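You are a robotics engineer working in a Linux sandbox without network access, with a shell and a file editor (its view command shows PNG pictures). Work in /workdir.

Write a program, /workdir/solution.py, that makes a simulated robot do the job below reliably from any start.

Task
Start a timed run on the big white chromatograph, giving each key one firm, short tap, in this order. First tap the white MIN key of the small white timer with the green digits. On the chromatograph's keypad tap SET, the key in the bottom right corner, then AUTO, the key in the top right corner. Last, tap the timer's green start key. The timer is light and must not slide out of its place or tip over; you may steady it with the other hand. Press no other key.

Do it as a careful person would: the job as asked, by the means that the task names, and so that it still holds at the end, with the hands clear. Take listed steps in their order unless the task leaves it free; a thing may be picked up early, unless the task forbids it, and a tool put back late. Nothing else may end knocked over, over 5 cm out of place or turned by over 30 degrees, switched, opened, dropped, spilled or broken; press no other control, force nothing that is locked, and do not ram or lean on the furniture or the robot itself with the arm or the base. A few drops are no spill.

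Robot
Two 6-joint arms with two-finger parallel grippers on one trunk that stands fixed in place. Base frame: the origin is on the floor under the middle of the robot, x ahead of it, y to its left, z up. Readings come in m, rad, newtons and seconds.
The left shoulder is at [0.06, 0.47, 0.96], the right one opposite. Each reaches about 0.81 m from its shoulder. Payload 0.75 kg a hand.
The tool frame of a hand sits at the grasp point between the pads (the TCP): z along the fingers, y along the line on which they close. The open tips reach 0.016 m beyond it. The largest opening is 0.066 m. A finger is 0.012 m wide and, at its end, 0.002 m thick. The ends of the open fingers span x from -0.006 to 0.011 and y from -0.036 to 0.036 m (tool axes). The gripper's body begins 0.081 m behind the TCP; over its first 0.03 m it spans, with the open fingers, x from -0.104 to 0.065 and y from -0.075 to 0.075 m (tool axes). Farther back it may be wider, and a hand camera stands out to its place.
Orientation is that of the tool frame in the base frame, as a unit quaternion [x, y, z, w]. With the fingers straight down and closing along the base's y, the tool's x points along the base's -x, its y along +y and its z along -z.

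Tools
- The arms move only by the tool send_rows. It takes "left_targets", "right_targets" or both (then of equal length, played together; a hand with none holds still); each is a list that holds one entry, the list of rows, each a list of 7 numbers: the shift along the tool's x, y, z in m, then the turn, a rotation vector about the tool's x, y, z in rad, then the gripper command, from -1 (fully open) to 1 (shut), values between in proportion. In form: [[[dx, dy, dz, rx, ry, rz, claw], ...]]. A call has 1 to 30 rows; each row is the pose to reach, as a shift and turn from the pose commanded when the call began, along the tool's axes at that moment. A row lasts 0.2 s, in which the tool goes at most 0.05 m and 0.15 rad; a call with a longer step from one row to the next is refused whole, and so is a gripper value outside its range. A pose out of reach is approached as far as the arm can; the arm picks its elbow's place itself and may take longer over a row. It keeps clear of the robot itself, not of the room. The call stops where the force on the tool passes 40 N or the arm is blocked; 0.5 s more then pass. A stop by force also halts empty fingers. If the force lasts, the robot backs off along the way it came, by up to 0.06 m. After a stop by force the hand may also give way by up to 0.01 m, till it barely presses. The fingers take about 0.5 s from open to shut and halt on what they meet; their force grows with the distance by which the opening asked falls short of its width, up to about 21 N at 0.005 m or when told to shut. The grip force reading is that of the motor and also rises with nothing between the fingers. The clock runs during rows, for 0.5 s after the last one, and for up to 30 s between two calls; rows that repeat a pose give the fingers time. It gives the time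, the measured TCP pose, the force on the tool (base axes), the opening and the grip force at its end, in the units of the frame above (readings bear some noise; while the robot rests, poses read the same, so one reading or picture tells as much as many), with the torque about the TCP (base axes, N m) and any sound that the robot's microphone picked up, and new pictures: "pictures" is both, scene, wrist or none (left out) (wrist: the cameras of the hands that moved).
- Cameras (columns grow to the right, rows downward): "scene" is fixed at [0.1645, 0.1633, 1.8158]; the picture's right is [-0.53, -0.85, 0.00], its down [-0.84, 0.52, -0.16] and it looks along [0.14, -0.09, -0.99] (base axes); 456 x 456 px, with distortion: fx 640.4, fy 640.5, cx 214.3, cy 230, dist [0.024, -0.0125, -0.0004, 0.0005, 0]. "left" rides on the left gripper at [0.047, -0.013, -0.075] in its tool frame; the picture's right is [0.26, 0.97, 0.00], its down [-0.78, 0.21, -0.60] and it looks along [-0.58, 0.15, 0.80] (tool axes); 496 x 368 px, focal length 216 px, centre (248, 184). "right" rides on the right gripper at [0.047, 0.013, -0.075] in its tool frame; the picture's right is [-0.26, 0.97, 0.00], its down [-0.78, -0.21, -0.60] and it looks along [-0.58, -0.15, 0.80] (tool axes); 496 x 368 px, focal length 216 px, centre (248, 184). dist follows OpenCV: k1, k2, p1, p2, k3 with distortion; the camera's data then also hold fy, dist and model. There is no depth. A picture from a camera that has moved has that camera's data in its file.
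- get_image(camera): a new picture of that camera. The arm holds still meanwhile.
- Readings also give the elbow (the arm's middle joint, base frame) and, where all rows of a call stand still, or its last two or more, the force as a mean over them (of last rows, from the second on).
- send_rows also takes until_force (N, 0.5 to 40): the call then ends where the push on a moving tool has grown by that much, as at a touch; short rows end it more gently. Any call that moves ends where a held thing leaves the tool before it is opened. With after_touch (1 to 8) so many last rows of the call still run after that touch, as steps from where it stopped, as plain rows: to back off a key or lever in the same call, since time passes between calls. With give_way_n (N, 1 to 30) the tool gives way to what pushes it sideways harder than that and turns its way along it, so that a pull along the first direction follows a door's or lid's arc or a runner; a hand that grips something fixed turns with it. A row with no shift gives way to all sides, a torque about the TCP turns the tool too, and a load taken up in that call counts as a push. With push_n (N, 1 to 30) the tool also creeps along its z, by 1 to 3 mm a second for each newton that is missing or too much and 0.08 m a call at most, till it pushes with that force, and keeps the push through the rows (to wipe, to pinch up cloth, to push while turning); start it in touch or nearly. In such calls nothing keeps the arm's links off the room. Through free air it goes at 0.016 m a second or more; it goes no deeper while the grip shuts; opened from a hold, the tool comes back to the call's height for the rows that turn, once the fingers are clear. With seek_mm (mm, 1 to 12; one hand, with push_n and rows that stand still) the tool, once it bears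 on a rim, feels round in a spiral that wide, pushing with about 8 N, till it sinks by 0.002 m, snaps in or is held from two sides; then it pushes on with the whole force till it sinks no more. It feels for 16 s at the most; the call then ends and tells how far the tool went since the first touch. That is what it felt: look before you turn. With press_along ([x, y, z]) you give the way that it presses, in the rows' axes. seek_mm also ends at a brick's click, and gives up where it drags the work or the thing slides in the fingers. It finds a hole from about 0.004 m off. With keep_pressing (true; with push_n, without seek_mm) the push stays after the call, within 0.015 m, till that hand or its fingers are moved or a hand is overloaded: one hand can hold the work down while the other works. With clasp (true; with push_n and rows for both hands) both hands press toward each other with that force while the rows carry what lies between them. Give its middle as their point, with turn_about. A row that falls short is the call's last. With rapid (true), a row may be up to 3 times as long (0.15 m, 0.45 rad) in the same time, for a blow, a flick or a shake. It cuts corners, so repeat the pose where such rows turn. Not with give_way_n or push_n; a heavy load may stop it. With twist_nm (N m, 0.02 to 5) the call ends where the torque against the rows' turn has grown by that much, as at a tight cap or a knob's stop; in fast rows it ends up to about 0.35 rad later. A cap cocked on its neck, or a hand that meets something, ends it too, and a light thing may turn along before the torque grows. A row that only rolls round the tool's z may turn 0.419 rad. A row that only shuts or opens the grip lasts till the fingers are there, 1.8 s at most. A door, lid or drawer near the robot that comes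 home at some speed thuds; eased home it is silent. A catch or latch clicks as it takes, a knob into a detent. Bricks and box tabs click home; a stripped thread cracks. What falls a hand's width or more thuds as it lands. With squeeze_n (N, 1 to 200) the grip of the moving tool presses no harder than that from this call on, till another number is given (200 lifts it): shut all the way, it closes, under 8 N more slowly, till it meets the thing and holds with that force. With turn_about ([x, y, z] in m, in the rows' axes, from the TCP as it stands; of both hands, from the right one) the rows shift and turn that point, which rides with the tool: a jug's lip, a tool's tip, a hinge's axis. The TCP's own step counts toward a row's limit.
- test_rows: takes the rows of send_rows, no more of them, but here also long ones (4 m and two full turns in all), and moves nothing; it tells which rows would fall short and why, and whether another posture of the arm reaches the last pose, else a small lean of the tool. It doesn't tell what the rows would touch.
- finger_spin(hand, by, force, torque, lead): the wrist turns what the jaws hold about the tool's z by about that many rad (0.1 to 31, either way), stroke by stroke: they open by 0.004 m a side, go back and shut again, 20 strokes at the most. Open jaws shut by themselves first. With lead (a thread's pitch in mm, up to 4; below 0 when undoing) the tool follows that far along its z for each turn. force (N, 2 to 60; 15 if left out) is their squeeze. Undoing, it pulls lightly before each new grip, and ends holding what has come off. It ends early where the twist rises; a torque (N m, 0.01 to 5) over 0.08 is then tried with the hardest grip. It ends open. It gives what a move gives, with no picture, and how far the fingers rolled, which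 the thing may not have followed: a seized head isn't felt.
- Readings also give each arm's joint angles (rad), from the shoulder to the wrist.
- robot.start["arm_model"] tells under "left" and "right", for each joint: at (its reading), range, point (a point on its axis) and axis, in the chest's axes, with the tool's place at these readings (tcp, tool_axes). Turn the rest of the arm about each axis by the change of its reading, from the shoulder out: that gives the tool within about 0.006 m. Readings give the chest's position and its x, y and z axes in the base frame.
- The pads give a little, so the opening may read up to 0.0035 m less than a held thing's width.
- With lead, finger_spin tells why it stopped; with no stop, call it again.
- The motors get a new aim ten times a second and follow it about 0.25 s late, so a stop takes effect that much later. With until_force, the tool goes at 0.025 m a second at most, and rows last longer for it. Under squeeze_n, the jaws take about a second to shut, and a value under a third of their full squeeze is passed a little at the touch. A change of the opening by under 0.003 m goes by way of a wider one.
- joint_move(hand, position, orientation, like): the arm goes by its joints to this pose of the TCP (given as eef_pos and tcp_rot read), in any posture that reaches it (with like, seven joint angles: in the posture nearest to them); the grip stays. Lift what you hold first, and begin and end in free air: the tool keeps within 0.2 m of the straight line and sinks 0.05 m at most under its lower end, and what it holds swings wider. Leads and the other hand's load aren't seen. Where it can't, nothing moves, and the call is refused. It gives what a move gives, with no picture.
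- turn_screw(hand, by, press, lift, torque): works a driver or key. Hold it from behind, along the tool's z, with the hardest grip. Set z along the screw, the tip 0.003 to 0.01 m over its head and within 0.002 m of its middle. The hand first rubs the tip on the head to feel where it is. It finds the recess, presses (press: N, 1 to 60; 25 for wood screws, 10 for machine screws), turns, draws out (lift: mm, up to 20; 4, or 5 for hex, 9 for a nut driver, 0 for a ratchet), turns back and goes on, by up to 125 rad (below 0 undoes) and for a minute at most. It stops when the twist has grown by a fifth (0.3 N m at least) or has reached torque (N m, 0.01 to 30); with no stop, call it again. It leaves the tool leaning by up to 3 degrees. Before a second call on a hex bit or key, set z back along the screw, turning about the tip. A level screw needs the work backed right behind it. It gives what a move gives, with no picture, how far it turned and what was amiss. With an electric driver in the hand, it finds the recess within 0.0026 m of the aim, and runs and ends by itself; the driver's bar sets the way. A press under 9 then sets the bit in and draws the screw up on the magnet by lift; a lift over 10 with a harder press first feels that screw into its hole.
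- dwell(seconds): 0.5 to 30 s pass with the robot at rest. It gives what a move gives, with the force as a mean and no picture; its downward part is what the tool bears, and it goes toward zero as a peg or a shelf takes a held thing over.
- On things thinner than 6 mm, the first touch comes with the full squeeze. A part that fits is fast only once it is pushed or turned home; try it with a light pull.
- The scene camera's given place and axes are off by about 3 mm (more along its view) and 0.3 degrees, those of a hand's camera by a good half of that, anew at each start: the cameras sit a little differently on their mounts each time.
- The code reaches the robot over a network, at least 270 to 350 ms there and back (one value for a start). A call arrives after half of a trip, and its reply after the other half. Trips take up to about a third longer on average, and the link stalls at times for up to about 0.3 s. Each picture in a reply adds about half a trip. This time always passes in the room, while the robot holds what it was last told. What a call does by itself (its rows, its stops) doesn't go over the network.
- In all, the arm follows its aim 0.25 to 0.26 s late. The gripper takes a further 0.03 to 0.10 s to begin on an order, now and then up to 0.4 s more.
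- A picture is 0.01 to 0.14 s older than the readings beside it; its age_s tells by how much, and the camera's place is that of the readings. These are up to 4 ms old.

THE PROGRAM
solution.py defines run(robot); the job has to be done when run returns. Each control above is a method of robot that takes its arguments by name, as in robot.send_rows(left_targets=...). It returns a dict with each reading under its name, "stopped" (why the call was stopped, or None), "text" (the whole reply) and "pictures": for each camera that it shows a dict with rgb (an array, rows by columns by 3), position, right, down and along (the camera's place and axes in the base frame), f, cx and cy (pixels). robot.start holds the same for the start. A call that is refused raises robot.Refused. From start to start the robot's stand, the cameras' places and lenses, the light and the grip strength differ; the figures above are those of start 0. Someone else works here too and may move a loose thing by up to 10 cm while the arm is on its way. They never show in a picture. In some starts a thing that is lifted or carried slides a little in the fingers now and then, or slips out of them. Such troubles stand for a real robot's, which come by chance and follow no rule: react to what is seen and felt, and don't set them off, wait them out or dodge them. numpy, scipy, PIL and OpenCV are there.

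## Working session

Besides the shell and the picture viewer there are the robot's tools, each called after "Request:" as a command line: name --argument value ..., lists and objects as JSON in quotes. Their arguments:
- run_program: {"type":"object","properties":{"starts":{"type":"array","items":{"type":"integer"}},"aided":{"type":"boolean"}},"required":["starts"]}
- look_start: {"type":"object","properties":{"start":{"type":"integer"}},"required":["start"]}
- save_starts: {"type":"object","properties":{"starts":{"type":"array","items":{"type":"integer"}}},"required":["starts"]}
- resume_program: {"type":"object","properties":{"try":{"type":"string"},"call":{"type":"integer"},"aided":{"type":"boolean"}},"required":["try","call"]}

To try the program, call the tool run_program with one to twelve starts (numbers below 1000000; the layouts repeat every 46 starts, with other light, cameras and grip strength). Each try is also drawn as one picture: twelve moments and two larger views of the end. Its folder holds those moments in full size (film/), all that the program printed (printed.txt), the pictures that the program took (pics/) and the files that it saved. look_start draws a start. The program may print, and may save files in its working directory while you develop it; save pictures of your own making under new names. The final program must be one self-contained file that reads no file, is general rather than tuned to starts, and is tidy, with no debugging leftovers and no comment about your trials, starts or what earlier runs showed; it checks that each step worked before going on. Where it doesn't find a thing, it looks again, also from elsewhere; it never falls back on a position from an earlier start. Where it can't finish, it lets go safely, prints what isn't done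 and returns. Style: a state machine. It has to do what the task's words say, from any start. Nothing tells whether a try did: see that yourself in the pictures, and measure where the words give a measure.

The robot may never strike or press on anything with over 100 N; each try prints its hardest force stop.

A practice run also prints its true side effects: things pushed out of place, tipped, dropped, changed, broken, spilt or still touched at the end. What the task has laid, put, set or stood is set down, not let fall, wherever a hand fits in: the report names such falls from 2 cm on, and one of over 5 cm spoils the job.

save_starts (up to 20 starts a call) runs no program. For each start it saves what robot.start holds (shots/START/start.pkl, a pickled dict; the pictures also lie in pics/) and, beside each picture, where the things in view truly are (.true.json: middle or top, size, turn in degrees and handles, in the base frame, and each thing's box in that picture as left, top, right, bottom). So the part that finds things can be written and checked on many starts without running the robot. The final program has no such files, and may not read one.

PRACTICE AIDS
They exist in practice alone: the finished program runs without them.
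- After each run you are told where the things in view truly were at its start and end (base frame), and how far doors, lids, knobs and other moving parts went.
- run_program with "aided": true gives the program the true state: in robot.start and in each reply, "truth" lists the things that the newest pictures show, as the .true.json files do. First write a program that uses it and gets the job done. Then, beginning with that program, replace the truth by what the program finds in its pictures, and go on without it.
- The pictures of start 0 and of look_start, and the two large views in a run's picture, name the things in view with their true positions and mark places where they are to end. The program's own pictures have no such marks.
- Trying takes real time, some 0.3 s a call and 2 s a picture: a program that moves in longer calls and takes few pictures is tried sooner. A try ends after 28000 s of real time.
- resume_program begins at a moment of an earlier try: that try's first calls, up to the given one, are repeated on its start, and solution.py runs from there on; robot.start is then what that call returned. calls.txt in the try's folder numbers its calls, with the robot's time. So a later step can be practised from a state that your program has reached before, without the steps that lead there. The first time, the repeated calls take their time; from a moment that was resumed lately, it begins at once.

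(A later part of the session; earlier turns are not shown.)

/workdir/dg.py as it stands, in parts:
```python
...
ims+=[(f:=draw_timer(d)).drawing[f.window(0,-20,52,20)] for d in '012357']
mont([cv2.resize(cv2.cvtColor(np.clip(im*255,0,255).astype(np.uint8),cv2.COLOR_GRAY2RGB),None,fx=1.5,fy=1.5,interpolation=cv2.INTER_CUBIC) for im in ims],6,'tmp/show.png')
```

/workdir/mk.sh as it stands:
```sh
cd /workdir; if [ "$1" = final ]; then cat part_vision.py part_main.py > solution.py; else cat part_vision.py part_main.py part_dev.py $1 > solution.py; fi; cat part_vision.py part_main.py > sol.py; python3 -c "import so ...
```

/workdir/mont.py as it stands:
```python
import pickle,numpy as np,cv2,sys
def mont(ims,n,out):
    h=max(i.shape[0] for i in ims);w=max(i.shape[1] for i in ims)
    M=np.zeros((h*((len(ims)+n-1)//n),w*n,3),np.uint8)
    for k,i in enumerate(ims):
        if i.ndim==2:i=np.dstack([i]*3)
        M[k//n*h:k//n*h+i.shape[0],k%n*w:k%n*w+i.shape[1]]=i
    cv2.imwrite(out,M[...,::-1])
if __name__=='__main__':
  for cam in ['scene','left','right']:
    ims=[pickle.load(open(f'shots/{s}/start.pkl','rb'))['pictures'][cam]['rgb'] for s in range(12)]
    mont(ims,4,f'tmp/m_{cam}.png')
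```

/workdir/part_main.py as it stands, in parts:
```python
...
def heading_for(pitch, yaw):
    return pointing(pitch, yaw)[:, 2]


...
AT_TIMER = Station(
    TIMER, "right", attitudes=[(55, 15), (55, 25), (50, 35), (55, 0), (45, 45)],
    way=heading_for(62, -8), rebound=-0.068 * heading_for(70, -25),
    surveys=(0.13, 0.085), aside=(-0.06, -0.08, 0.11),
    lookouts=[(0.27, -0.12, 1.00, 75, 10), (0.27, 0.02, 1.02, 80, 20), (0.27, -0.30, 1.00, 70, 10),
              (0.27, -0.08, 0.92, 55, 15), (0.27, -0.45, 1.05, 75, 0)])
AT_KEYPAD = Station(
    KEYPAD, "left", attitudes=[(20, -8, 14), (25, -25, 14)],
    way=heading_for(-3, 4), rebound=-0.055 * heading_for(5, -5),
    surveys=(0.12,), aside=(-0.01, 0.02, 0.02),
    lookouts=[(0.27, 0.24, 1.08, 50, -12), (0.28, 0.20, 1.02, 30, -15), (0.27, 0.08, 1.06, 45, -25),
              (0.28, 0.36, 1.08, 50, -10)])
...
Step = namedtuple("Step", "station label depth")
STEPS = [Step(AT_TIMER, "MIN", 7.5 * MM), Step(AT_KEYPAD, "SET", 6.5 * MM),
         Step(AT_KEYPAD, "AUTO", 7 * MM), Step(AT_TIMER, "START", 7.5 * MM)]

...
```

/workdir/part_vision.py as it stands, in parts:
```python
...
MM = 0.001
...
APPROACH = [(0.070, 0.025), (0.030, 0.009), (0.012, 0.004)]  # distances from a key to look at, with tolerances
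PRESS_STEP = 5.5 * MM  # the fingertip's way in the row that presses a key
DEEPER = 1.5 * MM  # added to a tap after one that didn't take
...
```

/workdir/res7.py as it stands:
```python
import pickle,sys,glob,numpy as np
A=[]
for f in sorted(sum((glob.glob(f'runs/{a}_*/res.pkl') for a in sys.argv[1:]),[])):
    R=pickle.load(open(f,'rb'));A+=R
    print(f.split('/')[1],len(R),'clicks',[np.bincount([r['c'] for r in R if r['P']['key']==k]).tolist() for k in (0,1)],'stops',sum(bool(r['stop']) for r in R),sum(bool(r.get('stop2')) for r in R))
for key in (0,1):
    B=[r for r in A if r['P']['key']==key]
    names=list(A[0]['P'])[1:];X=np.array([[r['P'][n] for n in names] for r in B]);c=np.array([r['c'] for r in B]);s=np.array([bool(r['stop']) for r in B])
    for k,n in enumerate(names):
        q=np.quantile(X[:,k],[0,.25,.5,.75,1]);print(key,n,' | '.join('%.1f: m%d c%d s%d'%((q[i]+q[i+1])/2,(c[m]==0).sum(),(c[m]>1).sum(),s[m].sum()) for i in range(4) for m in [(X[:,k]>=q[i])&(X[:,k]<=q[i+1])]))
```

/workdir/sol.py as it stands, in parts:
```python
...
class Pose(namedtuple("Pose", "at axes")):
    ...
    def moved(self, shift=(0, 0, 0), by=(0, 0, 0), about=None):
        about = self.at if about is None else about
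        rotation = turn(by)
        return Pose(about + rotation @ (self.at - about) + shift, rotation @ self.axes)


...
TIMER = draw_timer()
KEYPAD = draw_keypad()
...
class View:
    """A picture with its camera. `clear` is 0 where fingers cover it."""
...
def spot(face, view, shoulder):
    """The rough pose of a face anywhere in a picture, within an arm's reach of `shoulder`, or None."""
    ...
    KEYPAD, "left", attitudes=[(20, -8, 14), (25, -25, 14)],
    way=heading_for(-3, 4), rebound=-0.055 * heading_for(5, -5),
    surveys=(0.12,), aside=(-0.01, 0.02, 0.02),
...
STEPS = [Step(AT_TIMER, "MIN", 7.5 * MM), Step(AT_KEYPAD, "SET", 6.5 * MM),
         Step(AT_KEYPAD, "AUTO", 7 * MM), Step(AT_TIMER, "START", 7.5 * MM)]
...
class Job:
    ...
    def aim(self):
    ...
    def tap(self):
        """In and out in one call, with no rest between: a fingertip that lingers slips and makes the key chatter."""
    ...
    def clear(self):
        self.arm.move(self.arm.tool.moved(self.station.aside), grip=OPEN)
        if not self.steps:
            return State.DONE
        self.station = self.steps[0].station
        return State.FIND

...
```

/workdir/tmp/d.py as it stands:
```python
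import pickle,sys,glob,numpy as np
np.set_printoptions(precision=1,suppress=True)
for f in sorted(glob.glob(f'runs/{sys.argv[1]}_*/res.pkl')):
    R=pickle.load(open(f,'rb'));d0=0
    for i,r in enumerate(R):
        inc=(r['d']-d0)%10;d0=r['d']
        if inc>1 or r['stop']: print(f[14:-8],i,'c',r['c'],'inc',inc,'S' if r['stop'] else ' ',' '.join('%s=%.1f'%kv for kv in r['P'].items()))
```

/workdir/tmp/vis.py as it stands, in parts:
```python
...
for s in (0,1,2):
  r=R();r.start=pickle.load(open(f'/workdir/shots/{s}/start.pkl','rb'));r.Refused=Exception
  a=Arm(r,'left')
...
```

```bash
cd /workdir && python3 res4.py 021; python3 tmp/d.py 021 | head -40
```

```text
021_start10 92 clicks [ 3 68 20  1] counts [ 1 91] stops 2 x [0, 3, 5, 7, 9, 14, 17, 19, 20, 20]
021_start17 92 clicks [ 1 68 20  3] counts [ 0 82  2  4  0  0  0  0  0  4] stops 2 x [0, 4, 5, 6, 7, 7, 8, 9, 10, 12]
021_start22 92 clicks [ 0 70 20  1  1] counts [ 0 88  4] stops 5 x [0, 5, 6, 6, 8, 9, 11, 13, 14, 16]
021_start25 92 clicks [ 1 77 13  1] counts [ 0 89  3] stops 2 x [0, 3, 5, 5, 6, 7, 9, 10, 11, 12]
021_start26 92 clicks [ 0 61 30  1] counts [ 0 91  1] stops 1 x [0, 3, 4, 5, 6, 7, 8, 9, 11, 11]
021_start27 92 clicks [ 0 56 31  5] counts [ 0 88  2  1  0  0  0  0  0  1] stops 0 x [0, 3, 4, 6, 7, 10, 11, 12, 13, 14]
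miss 1/552 0:-11.17(1.87) way:+1.64(1.41) wy:-1.47(1.44) depth:-0.94(1.09) step:+0.64(1.21) ow:-0.53(1.38) oy:-0.05(1.22) ol:-1.71(1.38) n:-1.27(1.49)
2click 147/551 0:-1.09(0.10) way:+0.46(0.10) wy:-0.01(0.10) depth:-0.00(0.10) step:+0.01(0.10) ow:-0.13(0.10) oy:-0.03(0.10) ol:+0.15(0.10) n:+0.34(0.10)
2count 22/551 0:-3.61(0.30) way:-0.81(0.27) wy:+0.05(0.22) depth:-0.40(0.23) step:+0.03(0.22) ow:-0.14(0.23) oy:-0.19(0.23) ol:+0.21(0.22) n:+0.01(0.23)
way 57.6: m0 c25 d11 | 60.9: m0 c29 d7 | 64.6: m0 c35 d2 | 68.3: m1 c58 d2
wy -16.9: m1 c36 d3 | -10.8: m0 c37 d9 | -4.5: m0 c36 d4 | 2.0: m0 c38 d6
depth 7.9: m0 c36 d8 | 8.8: m1 c39 d7 | 9.7: m0 c36 d5 | 10.5: m0 c36 d2
step 4.6: m0 c32 d7 | 5.8: m0 c39 d3 | 7.1: m1 c39 d4 | 8.4: m0 c37 d8
ow 60.5: m0 c40 d5 | 65.2: m1 c40 d9 | 70.1: m0 c33 d3 | 75.2: m0 c34 d5
oy -30.1: m0 c42 d6 | -21.0: m0 c35 d7 | -12.5: m1 c34 d5 | -4.1: m0 c36 d4
ol 60.4: m1 c33 d3 | 65.0: m0 c38 d6 | 69.2: m0 c40 d5 | 73.5: m0 c36 d8
n 11.4: m1 c28 d4 | 34.1: m0 c25 d8 | 56.9: m0 c47 d5 | 79.6: m0 c47 d5
10 14 c 1 inc 1 S way=66.4 wy=-16.4 depth=10.8 step=6.2 ow=60.5 oy=-0.5 ol=63.2
10 18 c 3 inc 1 S way=56.8 wy=-3.6 depth=10.5 step=5.5 ow=64.3 oy=-9.3 ol=60.6
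17 25 c 1 inc 3   way=56.0 wy=3.6 depth=8.6 step=4.4 ow=64.3 oy=-18.5 ol=74.8
17 26 c 1 inc 9   way=60.7 wy=-5.8 depth=7.6 step=5.8 ow=67.9 oy=-17.2 ol=63.5
17 30 c 1 inc 2   way=56.4 wy=2.3 depth=8.3 step=7.1 ow=70.3 oy=-14.3 ol=65.7
17 34 c 2 inc 3   way=61.7 wy=-10.7 depth=10.1 step=8.1 ow=58.1 oy=-23.2 ol=76.0
17 35 c 1 inc 9   way=57.1 wy=2.5 depth=8.4 step=8.3 ow=66.9 oy=-33.8 ol=63.5
17 44 c 1 inc 3   way=60.9 wy=-7.8 depth=7.9 step=6.1 ow=61.7 oy=-6.3 ol=63.3
17 45 c 1 inc 9   way=58.3 wy=-18.9 depth=10.8 step=8.0 ow=58.0 oy=-11.4 ol=67.7
17 60 c 2 inc 2 S way=60.6 wy=-12.5 depth=9.2 step=4.3 ow=64.4 oy=-24.4 ol=68.1
17 83 c 2 inc 3   way=69.4 wy=4.3 depth=8.2 step=4.0 ow=64.9 oy=-33.2 ol=59.7
17 84 c 2 inc 9   way=63.9 wy=-11.6 depth=7.9 step=6.8 ow=65.7 oy=-27.2 ol=62.6
17 87 c 2 inc 1 S way=58.5 wy=-12.9 depth=10.6 step=4.2 ow=69.2 oy=-28.2 ol=61.4
22 49 c 3 inc 2 S way=58.4 wy=-2.0 depth=9.5 step=5.3 ow=69.2 oy=-27.5 ol=75.6
22 58 c 4 inc 1 S way=64.4 wy=-10.5 depth=10.7 step=7.1 ow=74.5 oy=-21.1 ol=65.2
22 72 c 1 inc 2   way=61.1 wy=-1.8 depth=9.5 step=8.8 ow=76.0 oy=-13.8 ol=74.7
22 75 c 2 inc 2   way=57.0 wy=-16.2 depth=7.5 step=5.2 ow=74.1 oy=-22.0 ol=73.4
22 80 c 1 inc 1 S way=65.5 wy=0.4 depth=9.7 step=7.2 ow=68.1 oy=-24.5 ol=74.9
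22 82 c 1 inc 1 S way=63.3 wy=-3.2 depth=8.6 step=4.2 ow=69.2 oy=-2.4 ol=73.5
22 87 c 2 inc 2   way=56.3 wy=0.9 depth=8.9 step=8.2 ow=74.7 oy=-21.3 ol=64.0
22 90 c 1 inc 1 S way=69.1 wy=-4.7 depth=10.7 step=5.2 ow=69.6 oy=-29.8 ol=72.8
25 15 c 3 inc 2 S way=56.4 wy=-16.0 depth=8.5 step=4.3 ow=64.5 oy=-18.1 ol=67.8
25 23 c 2 inc 2   way=68.5 wy=-13.7 depth=7.8 step=7.8 ow=63.4 oy=-1.2 ol=70.7
25 56 c 2 inc 2 S way=60.4 wy=-13.2 depth=10.0 step=7.4 ow=65.8 oy=-4.1 ol=70.8
26 2 c 1 inc 2   way=59.3 wy=-11.7 depth=8.5 step=4.8 ow=67.0 oy=-31.6 ol=63.5
26 15 c 3 inc 1 S way=57.7 wy=-13.8 depth=10.7 step=5.0 ow=58.6 oy=-22.6 ol=70.7
27 15 c 1 inc 3   way=56.1 wy=-9.3 depth=7.8 step=8.6 ow=61.4 oy=-8.5 ol=72.8
27 16 c 1 inc 9   way=57.7 wy=-0.9 depth=10.8 step=8.7 ow=76.8 oy=-1.3 ol=72.4
27 57 c 1 inc 2   way=57.8 wy=-12.8 depth=9.0 step=4.7 ow=77.8 oy=-16.7 ol=73.0
27 68 c 1 inc 2   way=63.7 wy=-9.6 depth=9.6 step=6.8 ow=61.5 oy=-32.3 ol=58.8
```

```bash
cd /workdir && python3 - <<'EOF'
s=open('part_main.py').read()
s=s.replace("way=heading_for(62, -8), rebound=-0.068 * heading_for(70, -25)","way=heading_for(66, -8), rebound=-0.066 * heading_for(70, -18)")
s=s.replace('''Step(AT_TIMER, "MIN", 7.5 * MM), Step(AT_KEYPAD, "SET", 6.5 * MM),
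         Step(AT_KEYPAD, "AUTO", 7 * MM), Step(AT_TIMER, "START", 7.5 * MM)]''','''Step(AT_TIMER, "MIN", 9 * MM), Step(AT_KEYPAD, "SET", 8.3 * MM),
         Step(AT_KEYPAD, "AUTO", 9 * MM), Step(AT_TIMER, "START", 9 * MM)]''')
open('part_main.py','w').write(s)
s=open('part_vision.py').read()
s=s.replace("PRESS_STEP = 5.5","PRESS_STEP = 6.5")
open('part_vision.py','w').write(s)
import cv2,glob
from mont import mont
ims=[]
for s in (20,22):
    for f in sorted(glob.glob(f'runs/020_start{s}/film/*'))[3::8]:
        im=cv2.imread(f)[...,::-1];h,w=im.shape[:2];ims.append(cv2.resize(im[int(h*.65):,int(w*.5):int(w*.85)],None,fx=1.5,fy=1.5,interpolation=cv2.INTER_CUBIC));print(f,im.shape)
mont(ims,4,'tmp/show.png')
EOF
```

```text
runs/020_start20/film/03_101s.png (400, 640, 3)
runs/020_start20/film/11_776s.png (400, 640, 3)
runs/020_start22/film/03_100s.png (400, 640, 3)
runs/020_start22/film/11_751s.png (400, 640, 3)
```

View /workdir/tmp/show.png

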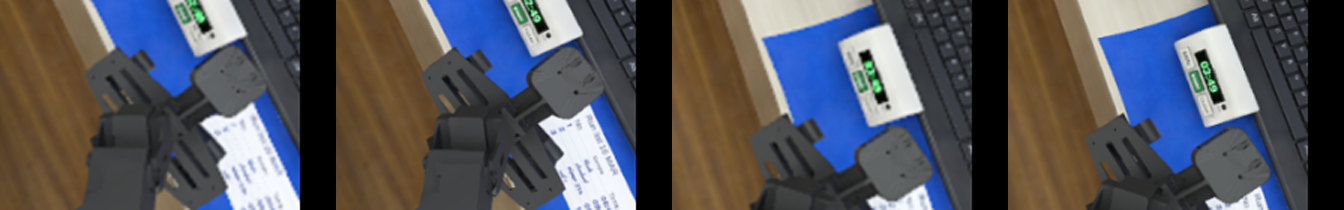

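```bash
cd /workdir && cat > x10.py <<'EOF'

def _hook(j,r):
    rng=np.random.default_rng(int(abs(r.start['pictures']['scene']['position'][0])*1e6))
    j.steps=[s for _ in range(9) for s in STEPS[1:3] for _ in range(5)];j.station=AT_KEYPAD
    res=[];tap=j.tap;aim=j.aim;P={}
    def am():
        P.update(key=int(j.steps[0].label=='AUTO'),way=rng.uniform(-12,4),wy=rng.uniform(-4,14),depth=rng.uniform(7.5,10.5),ow=rng.uniform(-10,25),oy=rng.uniform(-25,10),ol=rng.uniform(48,66))
        j.station=AT_KEYPAD._replace(way=heading_for(P['way'],P['wy']),rebound=-P['ol']*MM*heading_for(P['ow'],P['oy']))
        j.steps=[s._replace(station=j.station,depth=P['depth']*MM) for s in j.steps]
        return aim()
    def tp():
        out=tap();o=r.log[-1][2]
        res.append(dict(P=dict(P),c=(o.get('heard') or '').count('click'),stop=o['stopped']));del r.log[20:-1];_pk.dump(res,open('res.pkl','wb'));r.short.clear();return out
    j.tap=tp;j.tap_took=lambda:True;j.aim=am
EOF
sh mk.sh x10.py
```

```text
(no output)
```

Request:
run_program --starts '[20,21,24,28]' --aided true

```text
start 20: the program ran to its end; ended at 1066 s after 455 calls; force stops 2, the hardest at 40 N; side effects: none; picture: runs/022_start20/film.png
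truly, at the start (base frame, m): timer min key middle [0.501, -0.05, 0.738], slid to -0.0 (shut 0.0, open 0.002); set key on the white chromatograph middle [0.432, 0.138, 0.837], slid to -0.0 (shut 0.0, open 0.002); auto key on the white chromatograph middle [0.432, 0.138, 1.017], slid to -0.0 (shut 0.0, open 0.002); timer start key middle [0.501, -0.08, 0.738], slid to -0.0 (shut 0.0, open 0.002); start key on the white chromatograph middle [0.432, 0.23, 1.017], slid to -0.0 (shut 0.0, open 0.002); stop key on the white chromatograph middle [0.432, 0.184, 1.017], slid to -0.0 (shut 0.0, open 0.002); heat key on the white chromatograph middle [0.432, 0.23, 0.981], slid to -0.0 (shut 0.0, open 0.002); cool key on the white chromatograph middle [0.432, 0.184, 0.981], slid to -0.0 (shut 0.0, open 0.002); ignite key on the white chromatograph middle [0.432, 0.138, 0.981], slid to -0.0 (shut 0.0, open 0.002); seven key on the white chromatograph middle [0.432, 0.23, 0.945], slid to -0.0 (shut 0.0, open 0.002); eight key on the white chromatograph middle [0.432, 0.184, 0.945], slid to -0.0 (shut 0.0, open 0.002); nine key on the white chromatograph middle [0.432, 0.138, 0.945], slid to -0.0 (shut 0.0, open 0.002); wash vial middle [0.505, 0.15, 1.223], turned -91.0 degrees; four key on the white chromatograph middle [0.432, 0.23, 0.909], slid to -0.0 (shut 0.0, open 0.002); five key on the white chromatograph middle [0.432, 0.184, 0.909], slid to -0.0 (shut 0.0, open 0.002); six key on the white chromatograph middle [0.432, 0.138, 0.909], slid to -0.0 (shut 0.0, open 0.002)
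truly, at the end (base frame, m): timer min key middle [0.501, -0.05, 0.738], slid to -0.0 (shut 0.0, open 0.002); set key on the white chromatograph middle [0.432, 0.138, 0.837], slid to -0.0 (shut 0.0, open 0.002); auto key on the white chromatograph middle [0.432, 0.138, 1.017], slid to -0.0 (shut 0.0, open 0.002); timer start key middle [0.501, -0.08, 0.738], slid to -0.0 (shut 0.0, open 0.002); stop key on the white chromatograph middle [0.432, 0.184, 1.017], slid to -0.0 (shut 0.0, open 0.002); cool key on the white chromatograph middle [0.432, 0.184, 0.981], slid to -0.0 (shut 0.0, open 0.002); start key on the white chromatograph middle [0.432, 0.23, 1.017], slid to -0.0 (shut 0.0, open 0.002); heat key on the white chromatograph middle [0.432, 0.23, 0.981], slid to -0.0 (shut 0.0, open 0.002); ignite key on the white chromatograph middle [0.432, 0.138, 0.981], slid to -0.0 (shut 0.0, open 0.002); eight key on the white chromatograph middle [0.432, 0.184, 0.945], slid to -0.0 (shut 0.0, open 0.002); seven key on the white chromatograph middle [0.432, 0.23, 0.945], slid to -0.0 (shut 0.0, open 0.002); nine key on the white chromatograph middle [0.432, 0.138, 0.945], slid to -0.0 (shut 0.0, open 0.002); five key on the white chromatograph middle [0.432, 0.184, 0.909], slid to -0.0 (shut 0.0, open 0.002); four key on the white chromatograph middle [0.432, 0.23, 0.909], slid to -0.0 (shut 0.0, open 0.002); six key on the white chromatograph middle [0.432, 0.138, 0.909], slid to -0.0 (shut 0.0, open 0.002); two key on the white chromatograph middle [0.432, 0.184, 0.873], slid to -0.0 (shut 0.0, open 0.002)
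truly, parts that move: timer min key slides from 0 (shut) to 2 (open) mm: -0 at the start, -0 to -0 on the way, -0 at the end; set key on the white chromatograph slides from 0 (shut) to 2 (open) mm: -0 at the start, -0 to 1.1 on the way, -0 at the end; auto key on the white chromatograph slides from 0 (shut) to 2 (open) mm: -0 at the start, -0 to -0 on the way, -0 at the end; timer start key slides from 0 (shut) to 2 (open) mm: -0 at the start, -0 to -0 on the way, -0 at the end; start key on the white chromatograph slides from 0 (shut) to 2 (open) mm: -0 at the start, -0 to -0 on the way, -0 at the end; stop key on the white chromatograph slides from 0 (shut) to 2 (open) mm: -0 at the start, -0 to -0 on the way, -0 at the end; heat key on the white chromatograph slides from 0 (shut) to 2 (open) mm: -0 at the start, -0 to -0 on the way, -0 at the end; cool key on the white chromatograph slides from 0 (shut) to 2 (open) mm: -0 at the start, -0 to -0 on the way, -0 at the end

start 21: the program ran to its end; ended at 1067 s after 453 calls; force stops 1, the hardest at 40 N; side effects: none; picture: runs/022_start21/film.png
truly, at the start (base frame, m): timer min key middle [0.501, 0.0, 0.738], slid to -0.0 (shut 0.0, open 0.002); set key on the white chromatograph middle [0.432, 0.188, 0.837], slid to -0.0 (shut 0.0, open 0.002); auto key on the white chromatograph middle [0.432, 0.188, 1.017], slid to -0.0 (shut 0.0, open 0.002); timer start key middle [0.501, -0.03, 0.738], slid to -0.0 (shut 0.0, open 0.002); start key on the white chromatograph middle [0.432, 0.28, 1.017], slid to -0.0 (shut 0.0, open 0.002); stop key on the white chromatograph middle [0.432, 0.234, 1.017], slid to -0.0 (shut 0.0, open 0.002); heat key on the white chromatograph middle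 [0.432, 0.28, 0.981], slid to -0.0 (shut 0.0, open 0.002); cool key on the white chromatograph middle [0.432, 0.234, 0.981], slid to -0.0 (shut 0.0, open 0.002); ignite key on the white chromatograph middle [0.432, 0.188, 0.981], slid to -0.0 (shut 0.0, open 0.002); seven key on the white chromatograph middle [0.432, 0.28, 0.945], slid to -0.0 (shut 0.0, open 0.002); eight key on the white chromatograph middle [0.432, 0.234, 0.945], slid to -0.0 (shut 0.0, open 0.002); wash vial middle [0.505, 0.2, 1.223], turned -91.0 degrees; nine key on the white chromatograph middle [0.432, 0.188, 0.945], slid to -0.0 (shut 0.0, open 0.002); sampler carousel middle [0.54, 0.235, 1.214], turned to 0.0 degrees (shut 0.0, open 360.0); four key on the white chromatograph middle [0.432, 0.28, 0.909], slid to -0.0 (shut 0.0, open 0.002); five key on the white chromatograph middle [0.432, 0.234, 0.909], slid to -0.0 (shut 0.0, open 0.002)
truly, at the end (base frame, m): timer min key middle [0.501, 0.0, 0.738], slid to -0.0 (shut 0.0, open 0.002); set key on the white chromatograph middle [0.432, 0.188, 0.837], slid to -0.0 (shut 0.0, open 0.002); auto key on the white chromatograph middle [0.432, 0.188, 1.017], slid to -0.0 (shut 0.0, open 0.002); timer start key middle [0.501, -0.03, 0.738], slid to -0.0 (shut 0.0, open 0.002); cool key on the white chromatograph middle [0.432, 0.234, 0.981], slid to -0.0 (shut 0.0, open 0.002); stop key on the white chromatograph middle [0.432, 0.234, 1.017], slid to -0.0 (shut 0.0, open 0.002); heat key on the white chromatograph middle [0.432, 0.28, 0.981], slid to -0.0 (shut 0.0, open 0.002); start key on the white chromatograph middle [0.432, 0.28, 1.017], slid to -0.0 (shut 0.0, open 0.002); eight key on the white chromatograph middle [0.432, 0.234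, 0.945], slid to -0.0 (shut 0.0, open 0.002); ignite key on the white chromatograph middle [0.432, 0.188, 0.981], slid to -0.0 (shut 0.0, open 0.002); seven key on the white chromatograph middle [0.432, 0.28, 0.945], slid to -0.0 (shut 0.0, open 0.002); nine key on the white chromatograph middle [0.432, 0.188, 0.945], slid to -0.0 (shut 0.0, open 0.002); five key on the white chromatograph middle [0.432, 0.234, 0.909], slid to -0.0 (shut 0.0, open 0.002); four key on the white chromatograph middle [0.432, 0.28, 0.909], slid to -0.0 (shut 0.0, open 0.002); six key on the white chromatograph middle [0.432, 0.188, 0.909], slid to -0.0 (shut 0.0, open 0.002); two key on the white chromatograph middle [0.432, 0.234, 0.873], slid to -0.0 (shut 0.0, open 0.002)
truly, parts that move: timer min key slides from 0 (shut) to 2 (open) mm: -0 at the start, -0 to -0 on the way, -0 at the end; set key on the white chromatograph slides from 0 (shut) to 2 (open) mm: -0 at the start, -0 to 0.7 on the way, -0 at the end; auto key on the white chromatograph slides from 0 (shut) to 2 (open) mm: -0 at the start, -0 to -0 on the way, -0 at the end; timer start key slides from 0 (shut) to 2 (open) mm: -0 at the start, -0 to -0 on the way, -0 at the end; start key on the white chromatograph slides from 0 (shut) to 2 (open) mm: -0 at the start, -0 to -0 on the way, -0 at the end; stop key on the white chromatograph slides from 0 (shut) to 2 (open) mm: -0 at the start, -0 to -0 on the way, -0 at the end; heat key on the white chromatograph slides from 0 (shut) to 2 (open) mm: -0 at the start, -0 to -0 on the way, -0 at the end; cool key on the white chromatograph slides from 0 (shut) to 2 (open) mm: -0 at the start, -0 to -0 on the way, -0 at the end

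start 24: the program ran to its end; ended at 1011 s after 455 calls; force stops 1, the hardest at 40 N; side effects: none; picture: runs/022_start24/film.png
truly, at the start (base frame, m): timer min key middle [0.551, -0.05, 0.738], slid to -0.0 (shut 0.0, open 0.002); set key on the white chromatograph middle [0.482, 0.138, 0.837], slid to -0.0 (shut 0.0, open 0.002); auto key on the white chromatograph middle [0.482, 0.138, 1.017], slid to -0.0 (shut 0.0, open 0.002); timer start key middle [0.551, -0.08, 0.738], slid to -0.0 (shut 0.0, open 0.002); stop key on the white chromatograph middle [0.482, 0.184, 1.017], slid to -0.0 (shut 0.0, open 0.002); start key on the white chromatograph middle [0.482, 0.23, 1.017], slid to -0.0 (shut 0.0, open 0.002); cool key on the white chromatograph middle [0.482, 0.184, 0.981], slid to -0.0 (shut 0.0, open 0.002); heat key on the white chromatograph middle [0.482, 0.23, 0.981], slid to -0.0 (shut 0.0, open 0.002); ignite key on the white chromatograph middle [0.482, 0.138, 0.981], slid to -0.0 (shut 0.0, open 0.002); eight key on the white chromatograph middle [0.482, 0.184, 0.945], slid to -0.0 (shut 0.0, open 0.002); seven key on the white chromatograph middle [0.482, 0.23, 0.945], slid to -0.0 (shut 0.0, open 0.002); nine key on the white chromatograph middle [0.482, 0.138, 0.945], slid to -0.0 (shut 0.0, open 0.002); five key on the white chromatograph middle [0.482, 0.184, 0.909], slid to -0.0 (shut 0.0, open 0.002); four key on the white chromatograph middle [0.482, 0.23, 0.909], slid to -0.0 (shut 0.0, open 0.002); wash vial middle [0.555, 0.15, 1.223], turned -91.0 degrees; six key on the white chromatograph middle [0.482, 0.138, 0.909], slid to -0.0 (shut 0.0, open 0.002)
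truly, at the end (base frame, m): timer min key middle [0.551, -0.05, 0.738], slid to -0.0 (shut 0.0, open 0.002); set key on the white chromatograph middle [0.482, 0.138, 0.837], slid to -0.0 (shut 0.0, open 0.002); auto key on the white chromatograph middle [0.482, 0.138, 1.017], slid to -0.0 (shut 0.0, open 0.002); timer start key middle [0.551, -0.08, 0.738], slid to -0.0 (shut 0.0, open 0.002); start key on the white chromatograph middle [0.482, 0.23, 1.017], slid to -0.0 (shut 0.0, open 0.002); stop key on the white chromatograph middle [0.482, 0.184, 1.017], slid to -0.0 (shut 0.0, open 0.002); heat key on the white chromatograph middle [0.482, 0.23, 0.981], slid to -0.0 (shut 0.0, open 0.002); cool key on the white chromatograph middle [0.482, 0.184, 0.981], slid to -0.0 (shut 0.0, open 0.002); seven key on the white chromatograph middle [0.482, 0.23, 0.945], slid to -0.0 (shut 0.0, open 0.002); eight key on the white chromatograph middle [0.482, 0.184, 0.945], slid to -0.0 (shut 0.0, open 0.002); ignite key on the white chromatograph middle [0.482, 0.138, 0.981], slid to -0.0 (shut 0.0, open 0.002); nine key on the white chromatograph middle [0.482, 0.138, 0.945], slid to -0.0 (shut 0.0, open 0.002); four key on the white chromatograph middle [0.482, 0.23, 0.909], slid to -0.0 (shut 0.0, open 0.002); five key on the white chromatograph middle [0.482, 0.184, 0.909], slid to -0.0 (shut 0.0, open 0.002); six key on the white chromatograph middle [0.482, 0.138, 0.909], slid to -0.0 (shut 0.0, open 0.002); one key on the white chromatograph middle [0.482, 0.23, 0.873], slid to -0.0 (shut 0.0, open 0.002)
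truly, parts that move: timer min key slides from 0 (shut) to 2 (open) mm: -0 at the start, -0 to -0 on the way, -0 at the end; set key on the white chromatograph slides from 0 (shut) to 2 (open) mm: -0 at the start, -0 to 0.2 on the way, -0 at the end; auto key on the white chromatograph slides from 0 (shut) to 2 (open) mm: -0 at the start, -0 to -0 on the way, -0 at the end; timer start key slides from 0 (shut) to 2 (open) mm: -0 at the start, -0 to -0 on the way, -0 at the end; stop key on the white chromatograph slides from 0 (shut) to 2 (open) mm: -0 at the start, -0 to -0 on the way, -0 at the end; start key on the white chromatograph slides from 0 (shut) to 2 (open) mm: -0 at the start, -0 to -0 on the way, -0 at the end; cool key on the white chromatograph slides from 0 (shut) to 2 (open) mm: -0 at the start, -0 to -0 on the way, -0 at the end; heat key on the white chromatograph slides from 0 (shut) to 2 (open) mm: -0 at the start, -0 to -0 on the way, -0 at the end

start 28: the program ran to its end; ended at 1033 s after 453 calls; force stops 0; side effects: none; picture: runs/022_start28/film.png
truly, at the start (base frame, m): timer min key middle [0.501, -0.05, 0.738], slid to -0.0 (shut 0.0, open 0.002); set key on the white chromatograph middle [0.432, 0.138, 0.837], slid to -0.0 (shut 0.0, open 0.002); auto key on the white chromatograph middle [0.432, 0.138, 1.017], slid to -0.0 (shut 0.0, open 0.002); timer start key middle [0.501, -0.08, 0.738], slid to -0.0 (shut 0.0, open 0.002); start key on the white chromatograph middle [0.432, 0.23, 1.017], slid to -0.0 (shut 0.0, open 0.002); stop key on the white chromatograph middle [0.432, 0.184, 1.017], slid to -0.0 (shut 0.0, open 0.002); heat key on the white chromatograph middle [0.432, 0.23,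 0.981], slid to -0.0 (shut 0.0, open 0.002); cool key on the white chromatograph middle [0.432, 0.184, 0.981], slid to -0.0 (shut 0.0, open 0.002); seven key on the white chromatograph middle [0.432, 0.23, 0.945], slid to -0.0 (shut 0.0, open 0.002); ignite key on the white chromatograph middle [0.432, 0.138, 0.981], slid to -0.0 (shut 0.0, open 0.002); eight key on the white chromatograph middle [0.432, 0.184, 0.945], slid to -0.0 (shut 0.0, open 0.002); wash vial middle [0.505, 0.15, 1.223], turned -91.0 degrees; nine key on the white chromatograph middle [0.432, 0.138, 0.945], slid to -0.0 (shut 0.0, open 0.002); four key on the white chromatograph middle [0.432, 0.23, 0.909], slid to -0.0 (shut 0.0, open 0.002); sampler carousel middle [0.54, 0.185, 1.214], turned to 0.0 degrees (shut 0.0, open 360.0); five key on the white chromatograph middle [0.432, 0.184, 0.909], slid to -0.0 (shut 0.0, open 0.002)
truly, at the end (base frame, m): timer min key middle [0.501, -0.05, 0.738], slid to -0.0 (shut 0.0, open 0.002); set key on the white chromatograph middle [0.432, 0.138, 0.837], slid to -0.0 (shut 0.0, open 0.002); auto key on the white chromatograph middle [0.432, 0.138, 1.017], slid to -0.0 (shut 0.0, open 0.002); timer start key middle [0.501, -0.08, 0.738], slid to -0.0 (shut 0.0, open 0.002); heat key on the white chromatograph middle [0.432, 0.23, 0.981], slid to -0.0 (shut 0.0, open 0.002); cool key on the white chromatograph middle [0.432, 0.184, 0.981], slid to -0.0 (shut 0.0, open 0.002); start key on the white chromatograph middle [0.432, 0.23, 1.017], slid to -0.0 (shut 0.0, open 0.002); stop key on the white chromatograph middle [0.432, 0.184, 1.017], slid to -0.0 (shut 0.0, open 0.002); seven key on the white chromatograph middle [0.432, 0.23, 0.945],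 slid to -0.0 (shut 0.0, open 0.002); eight key on the white chromatograph middle [0.432, 0.184, 0.945], slid to -0.0 (shut 0.0, open 0.002); ignite key on the white chromatograph middle [0.432, 0.138, 0.981], slid to -0.0 (shut 0.0, open 0.002); four key on the white chromatograph middle [0.432, 0.23, 0.909], slid to -0.0 (shut 0.0, open 0.002); five key on the white chromatograph middle [0.432, 0.184, 0.909], slid to -0.0 (shut 0.0, open 0.002); nine key on the white chromatograph middle [0.432, 0.138, 0.945], slid to -0.0 (shut 0.0, open 0.002); six key on the white chromatograph middle [0.432, 0.138, 0.909], slid to -0.0 (shut 0.0, open 0.002); one key on the white chromatograph middle [0.432, 0.23, 0.873], slid to -0.0 (shut 0.0, open 0.002)
truly, parts that move: timer min key slides from 0 (shut) to 2 (open) mm: -0 at the start, -0 to -0 on the way, -0 at the end; set key on the white chromatograph slides from 0 (shut) to 2 (open) mm: -0 at the start, -0 to -0 on the way, -0 at the end; auto key on the white chromatograph slides from 0 (shut) to 2 (open) mm: -0 at the start, -0 to -0 on the way, -0 at the end; timer start key slides from 0 (shut) to 2 (open) mm: -0 at the start, -0 to -0 on the way, -0 at the end; start key on the white chromatograph slides from 0 (shut) to 2 (open) mm: -0 at the start, -0 to -0 on the way, -0 at the end; stop key on the white chromatograph slides from 0 (shut) to 2 (open) mm: -0 at the start, -0 to -0 on the way, -0 at the end; heat key on the white chromatograph slides from 0 (shut) to 2 (open) mm: -0 at the start, -0 to -0 on the way, -0 at the end; cool key on the white chromatograph slides from 0 (shut) to 2 (open) mm: -0 at the start, -0 to -0 on the way, -0 at the end
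```

```bash
cd /workdir && python3 res7.py 022; grep -c EXC runs/022*/notes.txt
```

```text
022_start20 90 clicks [[0, 36, 8, 0, 1], [0, 45]] stops 2 0
022_start21 90 clicks [[0, 43, 1, 0, 1], [0, 45]] stops 1 0
022_start24 90 clicks [[0, 43, 2], [1, 44]] stops 1 0
022_start28 90 clicks [[0, 41, 4], [1, 44]] stops 0 0
0 way -9.7: m0 c7 s0 | -5.6: m0 c4 s0 | -1.7: m0 c4 s3 | 2.1: m0 c2 s1
0 wy -1.5: m0 c3 s1 | 2.8: m0 c4 s2 | 7.0: m0 c5 s1 | 11.6: m0 c5 s0
0 depth 7.8: m0 c2 s0 | 8.5: m0 c6 s2 | 9.2: m0 c6 s1 | 10.1: m0 c3 s1
0 ow -6.0: m0 c8 s3 | 2.2: m0 c1 s0 | 10.8: m0 c4 s1 | 19.7: m0 c4 s0
0 oy -21.0: m0 c3 s1 | -12.5: m0 c6 s0 | -3.1: m0 c3 s1 | 5.7: m0 c5 s2
0 ol 50.4: m0 c5 s2 | 54.7: m0 c4 s2 | 58.9: m0 c4 s0 | 63.6: m0 c4 s0
1 way -10.0: m1 c0 s0 | -6.6: m1 c0 s0 | -2.6: m0 c0 s0 | 1.9: m0 c0 s0
1 wy -2.1: m0 c0 s0 | 2.3: m0 c0 s0 | 7.1: m1 c0 s0 | 11.7: m1 c0 s0
1 depth 7.9: m1 c0 s0 | 8.7: m1 c0 s0 | 9.5: m0 c0 s0 | 10.2: m0 c0 s0
1 ow -5.1: m1 c0 s0 | 3.4: m0 c0 s0 | 11.2: m1 c0 s0 | 20.1: m0 c0 s0
1 oy -21.7: m0 c0 s0 | -13.2: m0 c0 s0 | -3.1: m0 c0 s0 | 5.9: m2 c0 s0
1 ol 50.3: m0 c0 s0 | 54.6: m0 c0 s0 | 59.2: m1 c0 s0 | 63.7: m1 c0 s0
runs/022_start20/notes.txt:0
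runs/022_start21/notes.txt:0
runs/022_start24/notes.txt:0
runs/022_start28/notes.txt:0
```

```bash
cd /workdir && python3 - <<'EOF'
s=open('part_main.py').read()
s=s.replace("way=heading_for(-3, 4), rebound=-0.055 * heading_for(5, -5)","way=heading_for(-2, 4), rebound=-0.060 * heading_for(8, -8)")
s=s.replace('"SET", 8.3 * MM','"SET", 7.6 * MM').replace('"AUTO", 9 * MM','"AUTO", 9.5 * MM')
open('part_main.py','w').write(s)
EOF
sh mk.sh; cat > tmp/sc.py <<'EOF'
import sys;sys.path.insert(0,'/workdir')
import sol,pickle,glob,json,numpy as np
from multiprocessing import Pool
from sol import *
def f(d):
    s=pickle.load(open(d+'/start.pkl','rb'));out=[]
    T={}
    for fn in glob.glob(d+'/pics/*.true.json'):
        t=json.load(open(fn));t=t if isinstance(t,list) else t.get('things') or list(t.values())[0]
        for x in t: T[x['name']]=x.get('centre') or x.get('middle')
    st=np.array(T['timer start key']);goal={'timer':st,'keypad':st+[-.069,.264,.243]}
    m0=minimize
    for face,side in ((TIMER,'right'),(KEYPAD,'left')):
        for cam in (side,'scene'):
            S=[0]
            def m(*a,**k): r=m0(*a,**k);S.append(-r.fun);return r
            sol.minimize=m
            p=spot(face,View(s['pictures'][cam]),np.array([.06,.47 if side=='left' else -.47,.96]))
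            out.append((face.name,cam,max(S),None if p is None else np.linalg.norm(p.at-goal[face.name])))
    return out
if __name__=='__main__':
    R=sum(Pool(4).map(f,sorted(glob.glob('/workdir/shots/*'))),[])
    for k in sorted({r[:2] for r in R}):
        v=sorted([r[2:] for r in R if r[:2]==k],key=lambda r:r[0]);ok=[x for x in v if x[1] is not None]
        print(k,len(v),'none',len(v)-len(ok),'lowest',[(round(float(a),2),round(b*1000)) for a,b in ok[:8]],'worst',[(round(float(a),2),round(b*1000)) for a,b in sorted(ok,key=lambda x:-x[1])[:4]])
EOF
python3 tmp/sc.py
```

```text
('keypad', 'left') 60 none 25 lowest [(0.62, 32), (0.64, 26), (0.66, 23), (0.66, 21), (0.68, 18), (0.68, 33), (0.68, 6), (0.69, 17)] worst [(0.68, 33), (0.62, 32), (0.84, 32), (0.86, 28)]
('keypad', 'scene') 60 none 38 lowest [(0.6, 11), (0.61, 6), (0.61, 10), (0.61, 41), (0.63, 21), (0.64, 31), (0.65, 6), (0.65, 4)] worst [(0.61, 41), (0.64, 31), (0.67, 27), (0.7, 27)]
('timer', 'right') 60 none 0 lowest [(0.66, 41), (0.76, 26), (0.76, 16), (0.77, 9), (0.78, 21), (0.78, 9), (0.8, 50), (0.8, 3)] worst [(0.8, 50), (0.66, 41), (0.92, 40), (0.85, 40)]
('timer', 'scene') 60 none 1 lowest [(0.67, 16), (0.67, 26), (0.7, 19), (0.7, 25), (0.73, 5), (0.8, 95), (0.81, 10), (0.81, 28)] worst [(0.8, 95), (0.94, 36), (0.94, 35), (0.94, 35)]
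```

```bash
cd /workdir && cat > x11.py <<'EOF'

def _hook(j,r):
    G=globals();mode={%s}[int(abs(r.start['pictures']['scene']['position'][0])*1e4)]
    if mode==0:
        sp=G['spot'];n={}
        def spot2(face,*a):
            n[face]=n.get(face,0)+1;p=sp(face,*a)
            if n[face]<=2+len(j.station.lookouts):
                r.short.append('-' if p is None else str((p.at*1000).round().astype(int).tolist()));return None
            return p
        G['spot']=spot2
    if mode in (1,2):
        shifts=[[0,-.09,0],[-.05,-.03,0],[0,-.03,0]] if mode==1 else [[-.08,0,0],[0,.06,0],[0,.03,0]]
        fp=j.follow_panel;cnt=[0]
        def fp2(reach,sway,marks):
            fp(reach,sway,marks)
            if j.station is AT_TIMER and marks==2 and shifts:
                cnt[0]+=1
                if cnt[0] in (1,2,4): j.panel=j.panel.moved(shifts.pop(0));r.short.append('moved')
        j.follow_panel=fp2
        if mode==2: j.steps=[s._replace(depth=s.depth-4.5*MM) for s in j.steps]
    if mode==3:
        j.steps=[s._replace(depth=s.depth+8*MM) for s in j.steps]
EOF
python3 - <<'EOF'
import pickle
m=','.join('%d:%d'%(int(abs(pickle.load(open(f'shots/{s}/start.pkl','rb'))['pictures']['scene']['position'][0])*1e4),k) for s,k in ((0,0),(1,1),(2,2),(3,3)))
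s=open('x11.py').read().replace('%s',m);open('x11.py','w').write(s);print(m)
EOF
sh mk.sh x11.py
```

```text
1645:0,2017:1,360:2,1865:3
```

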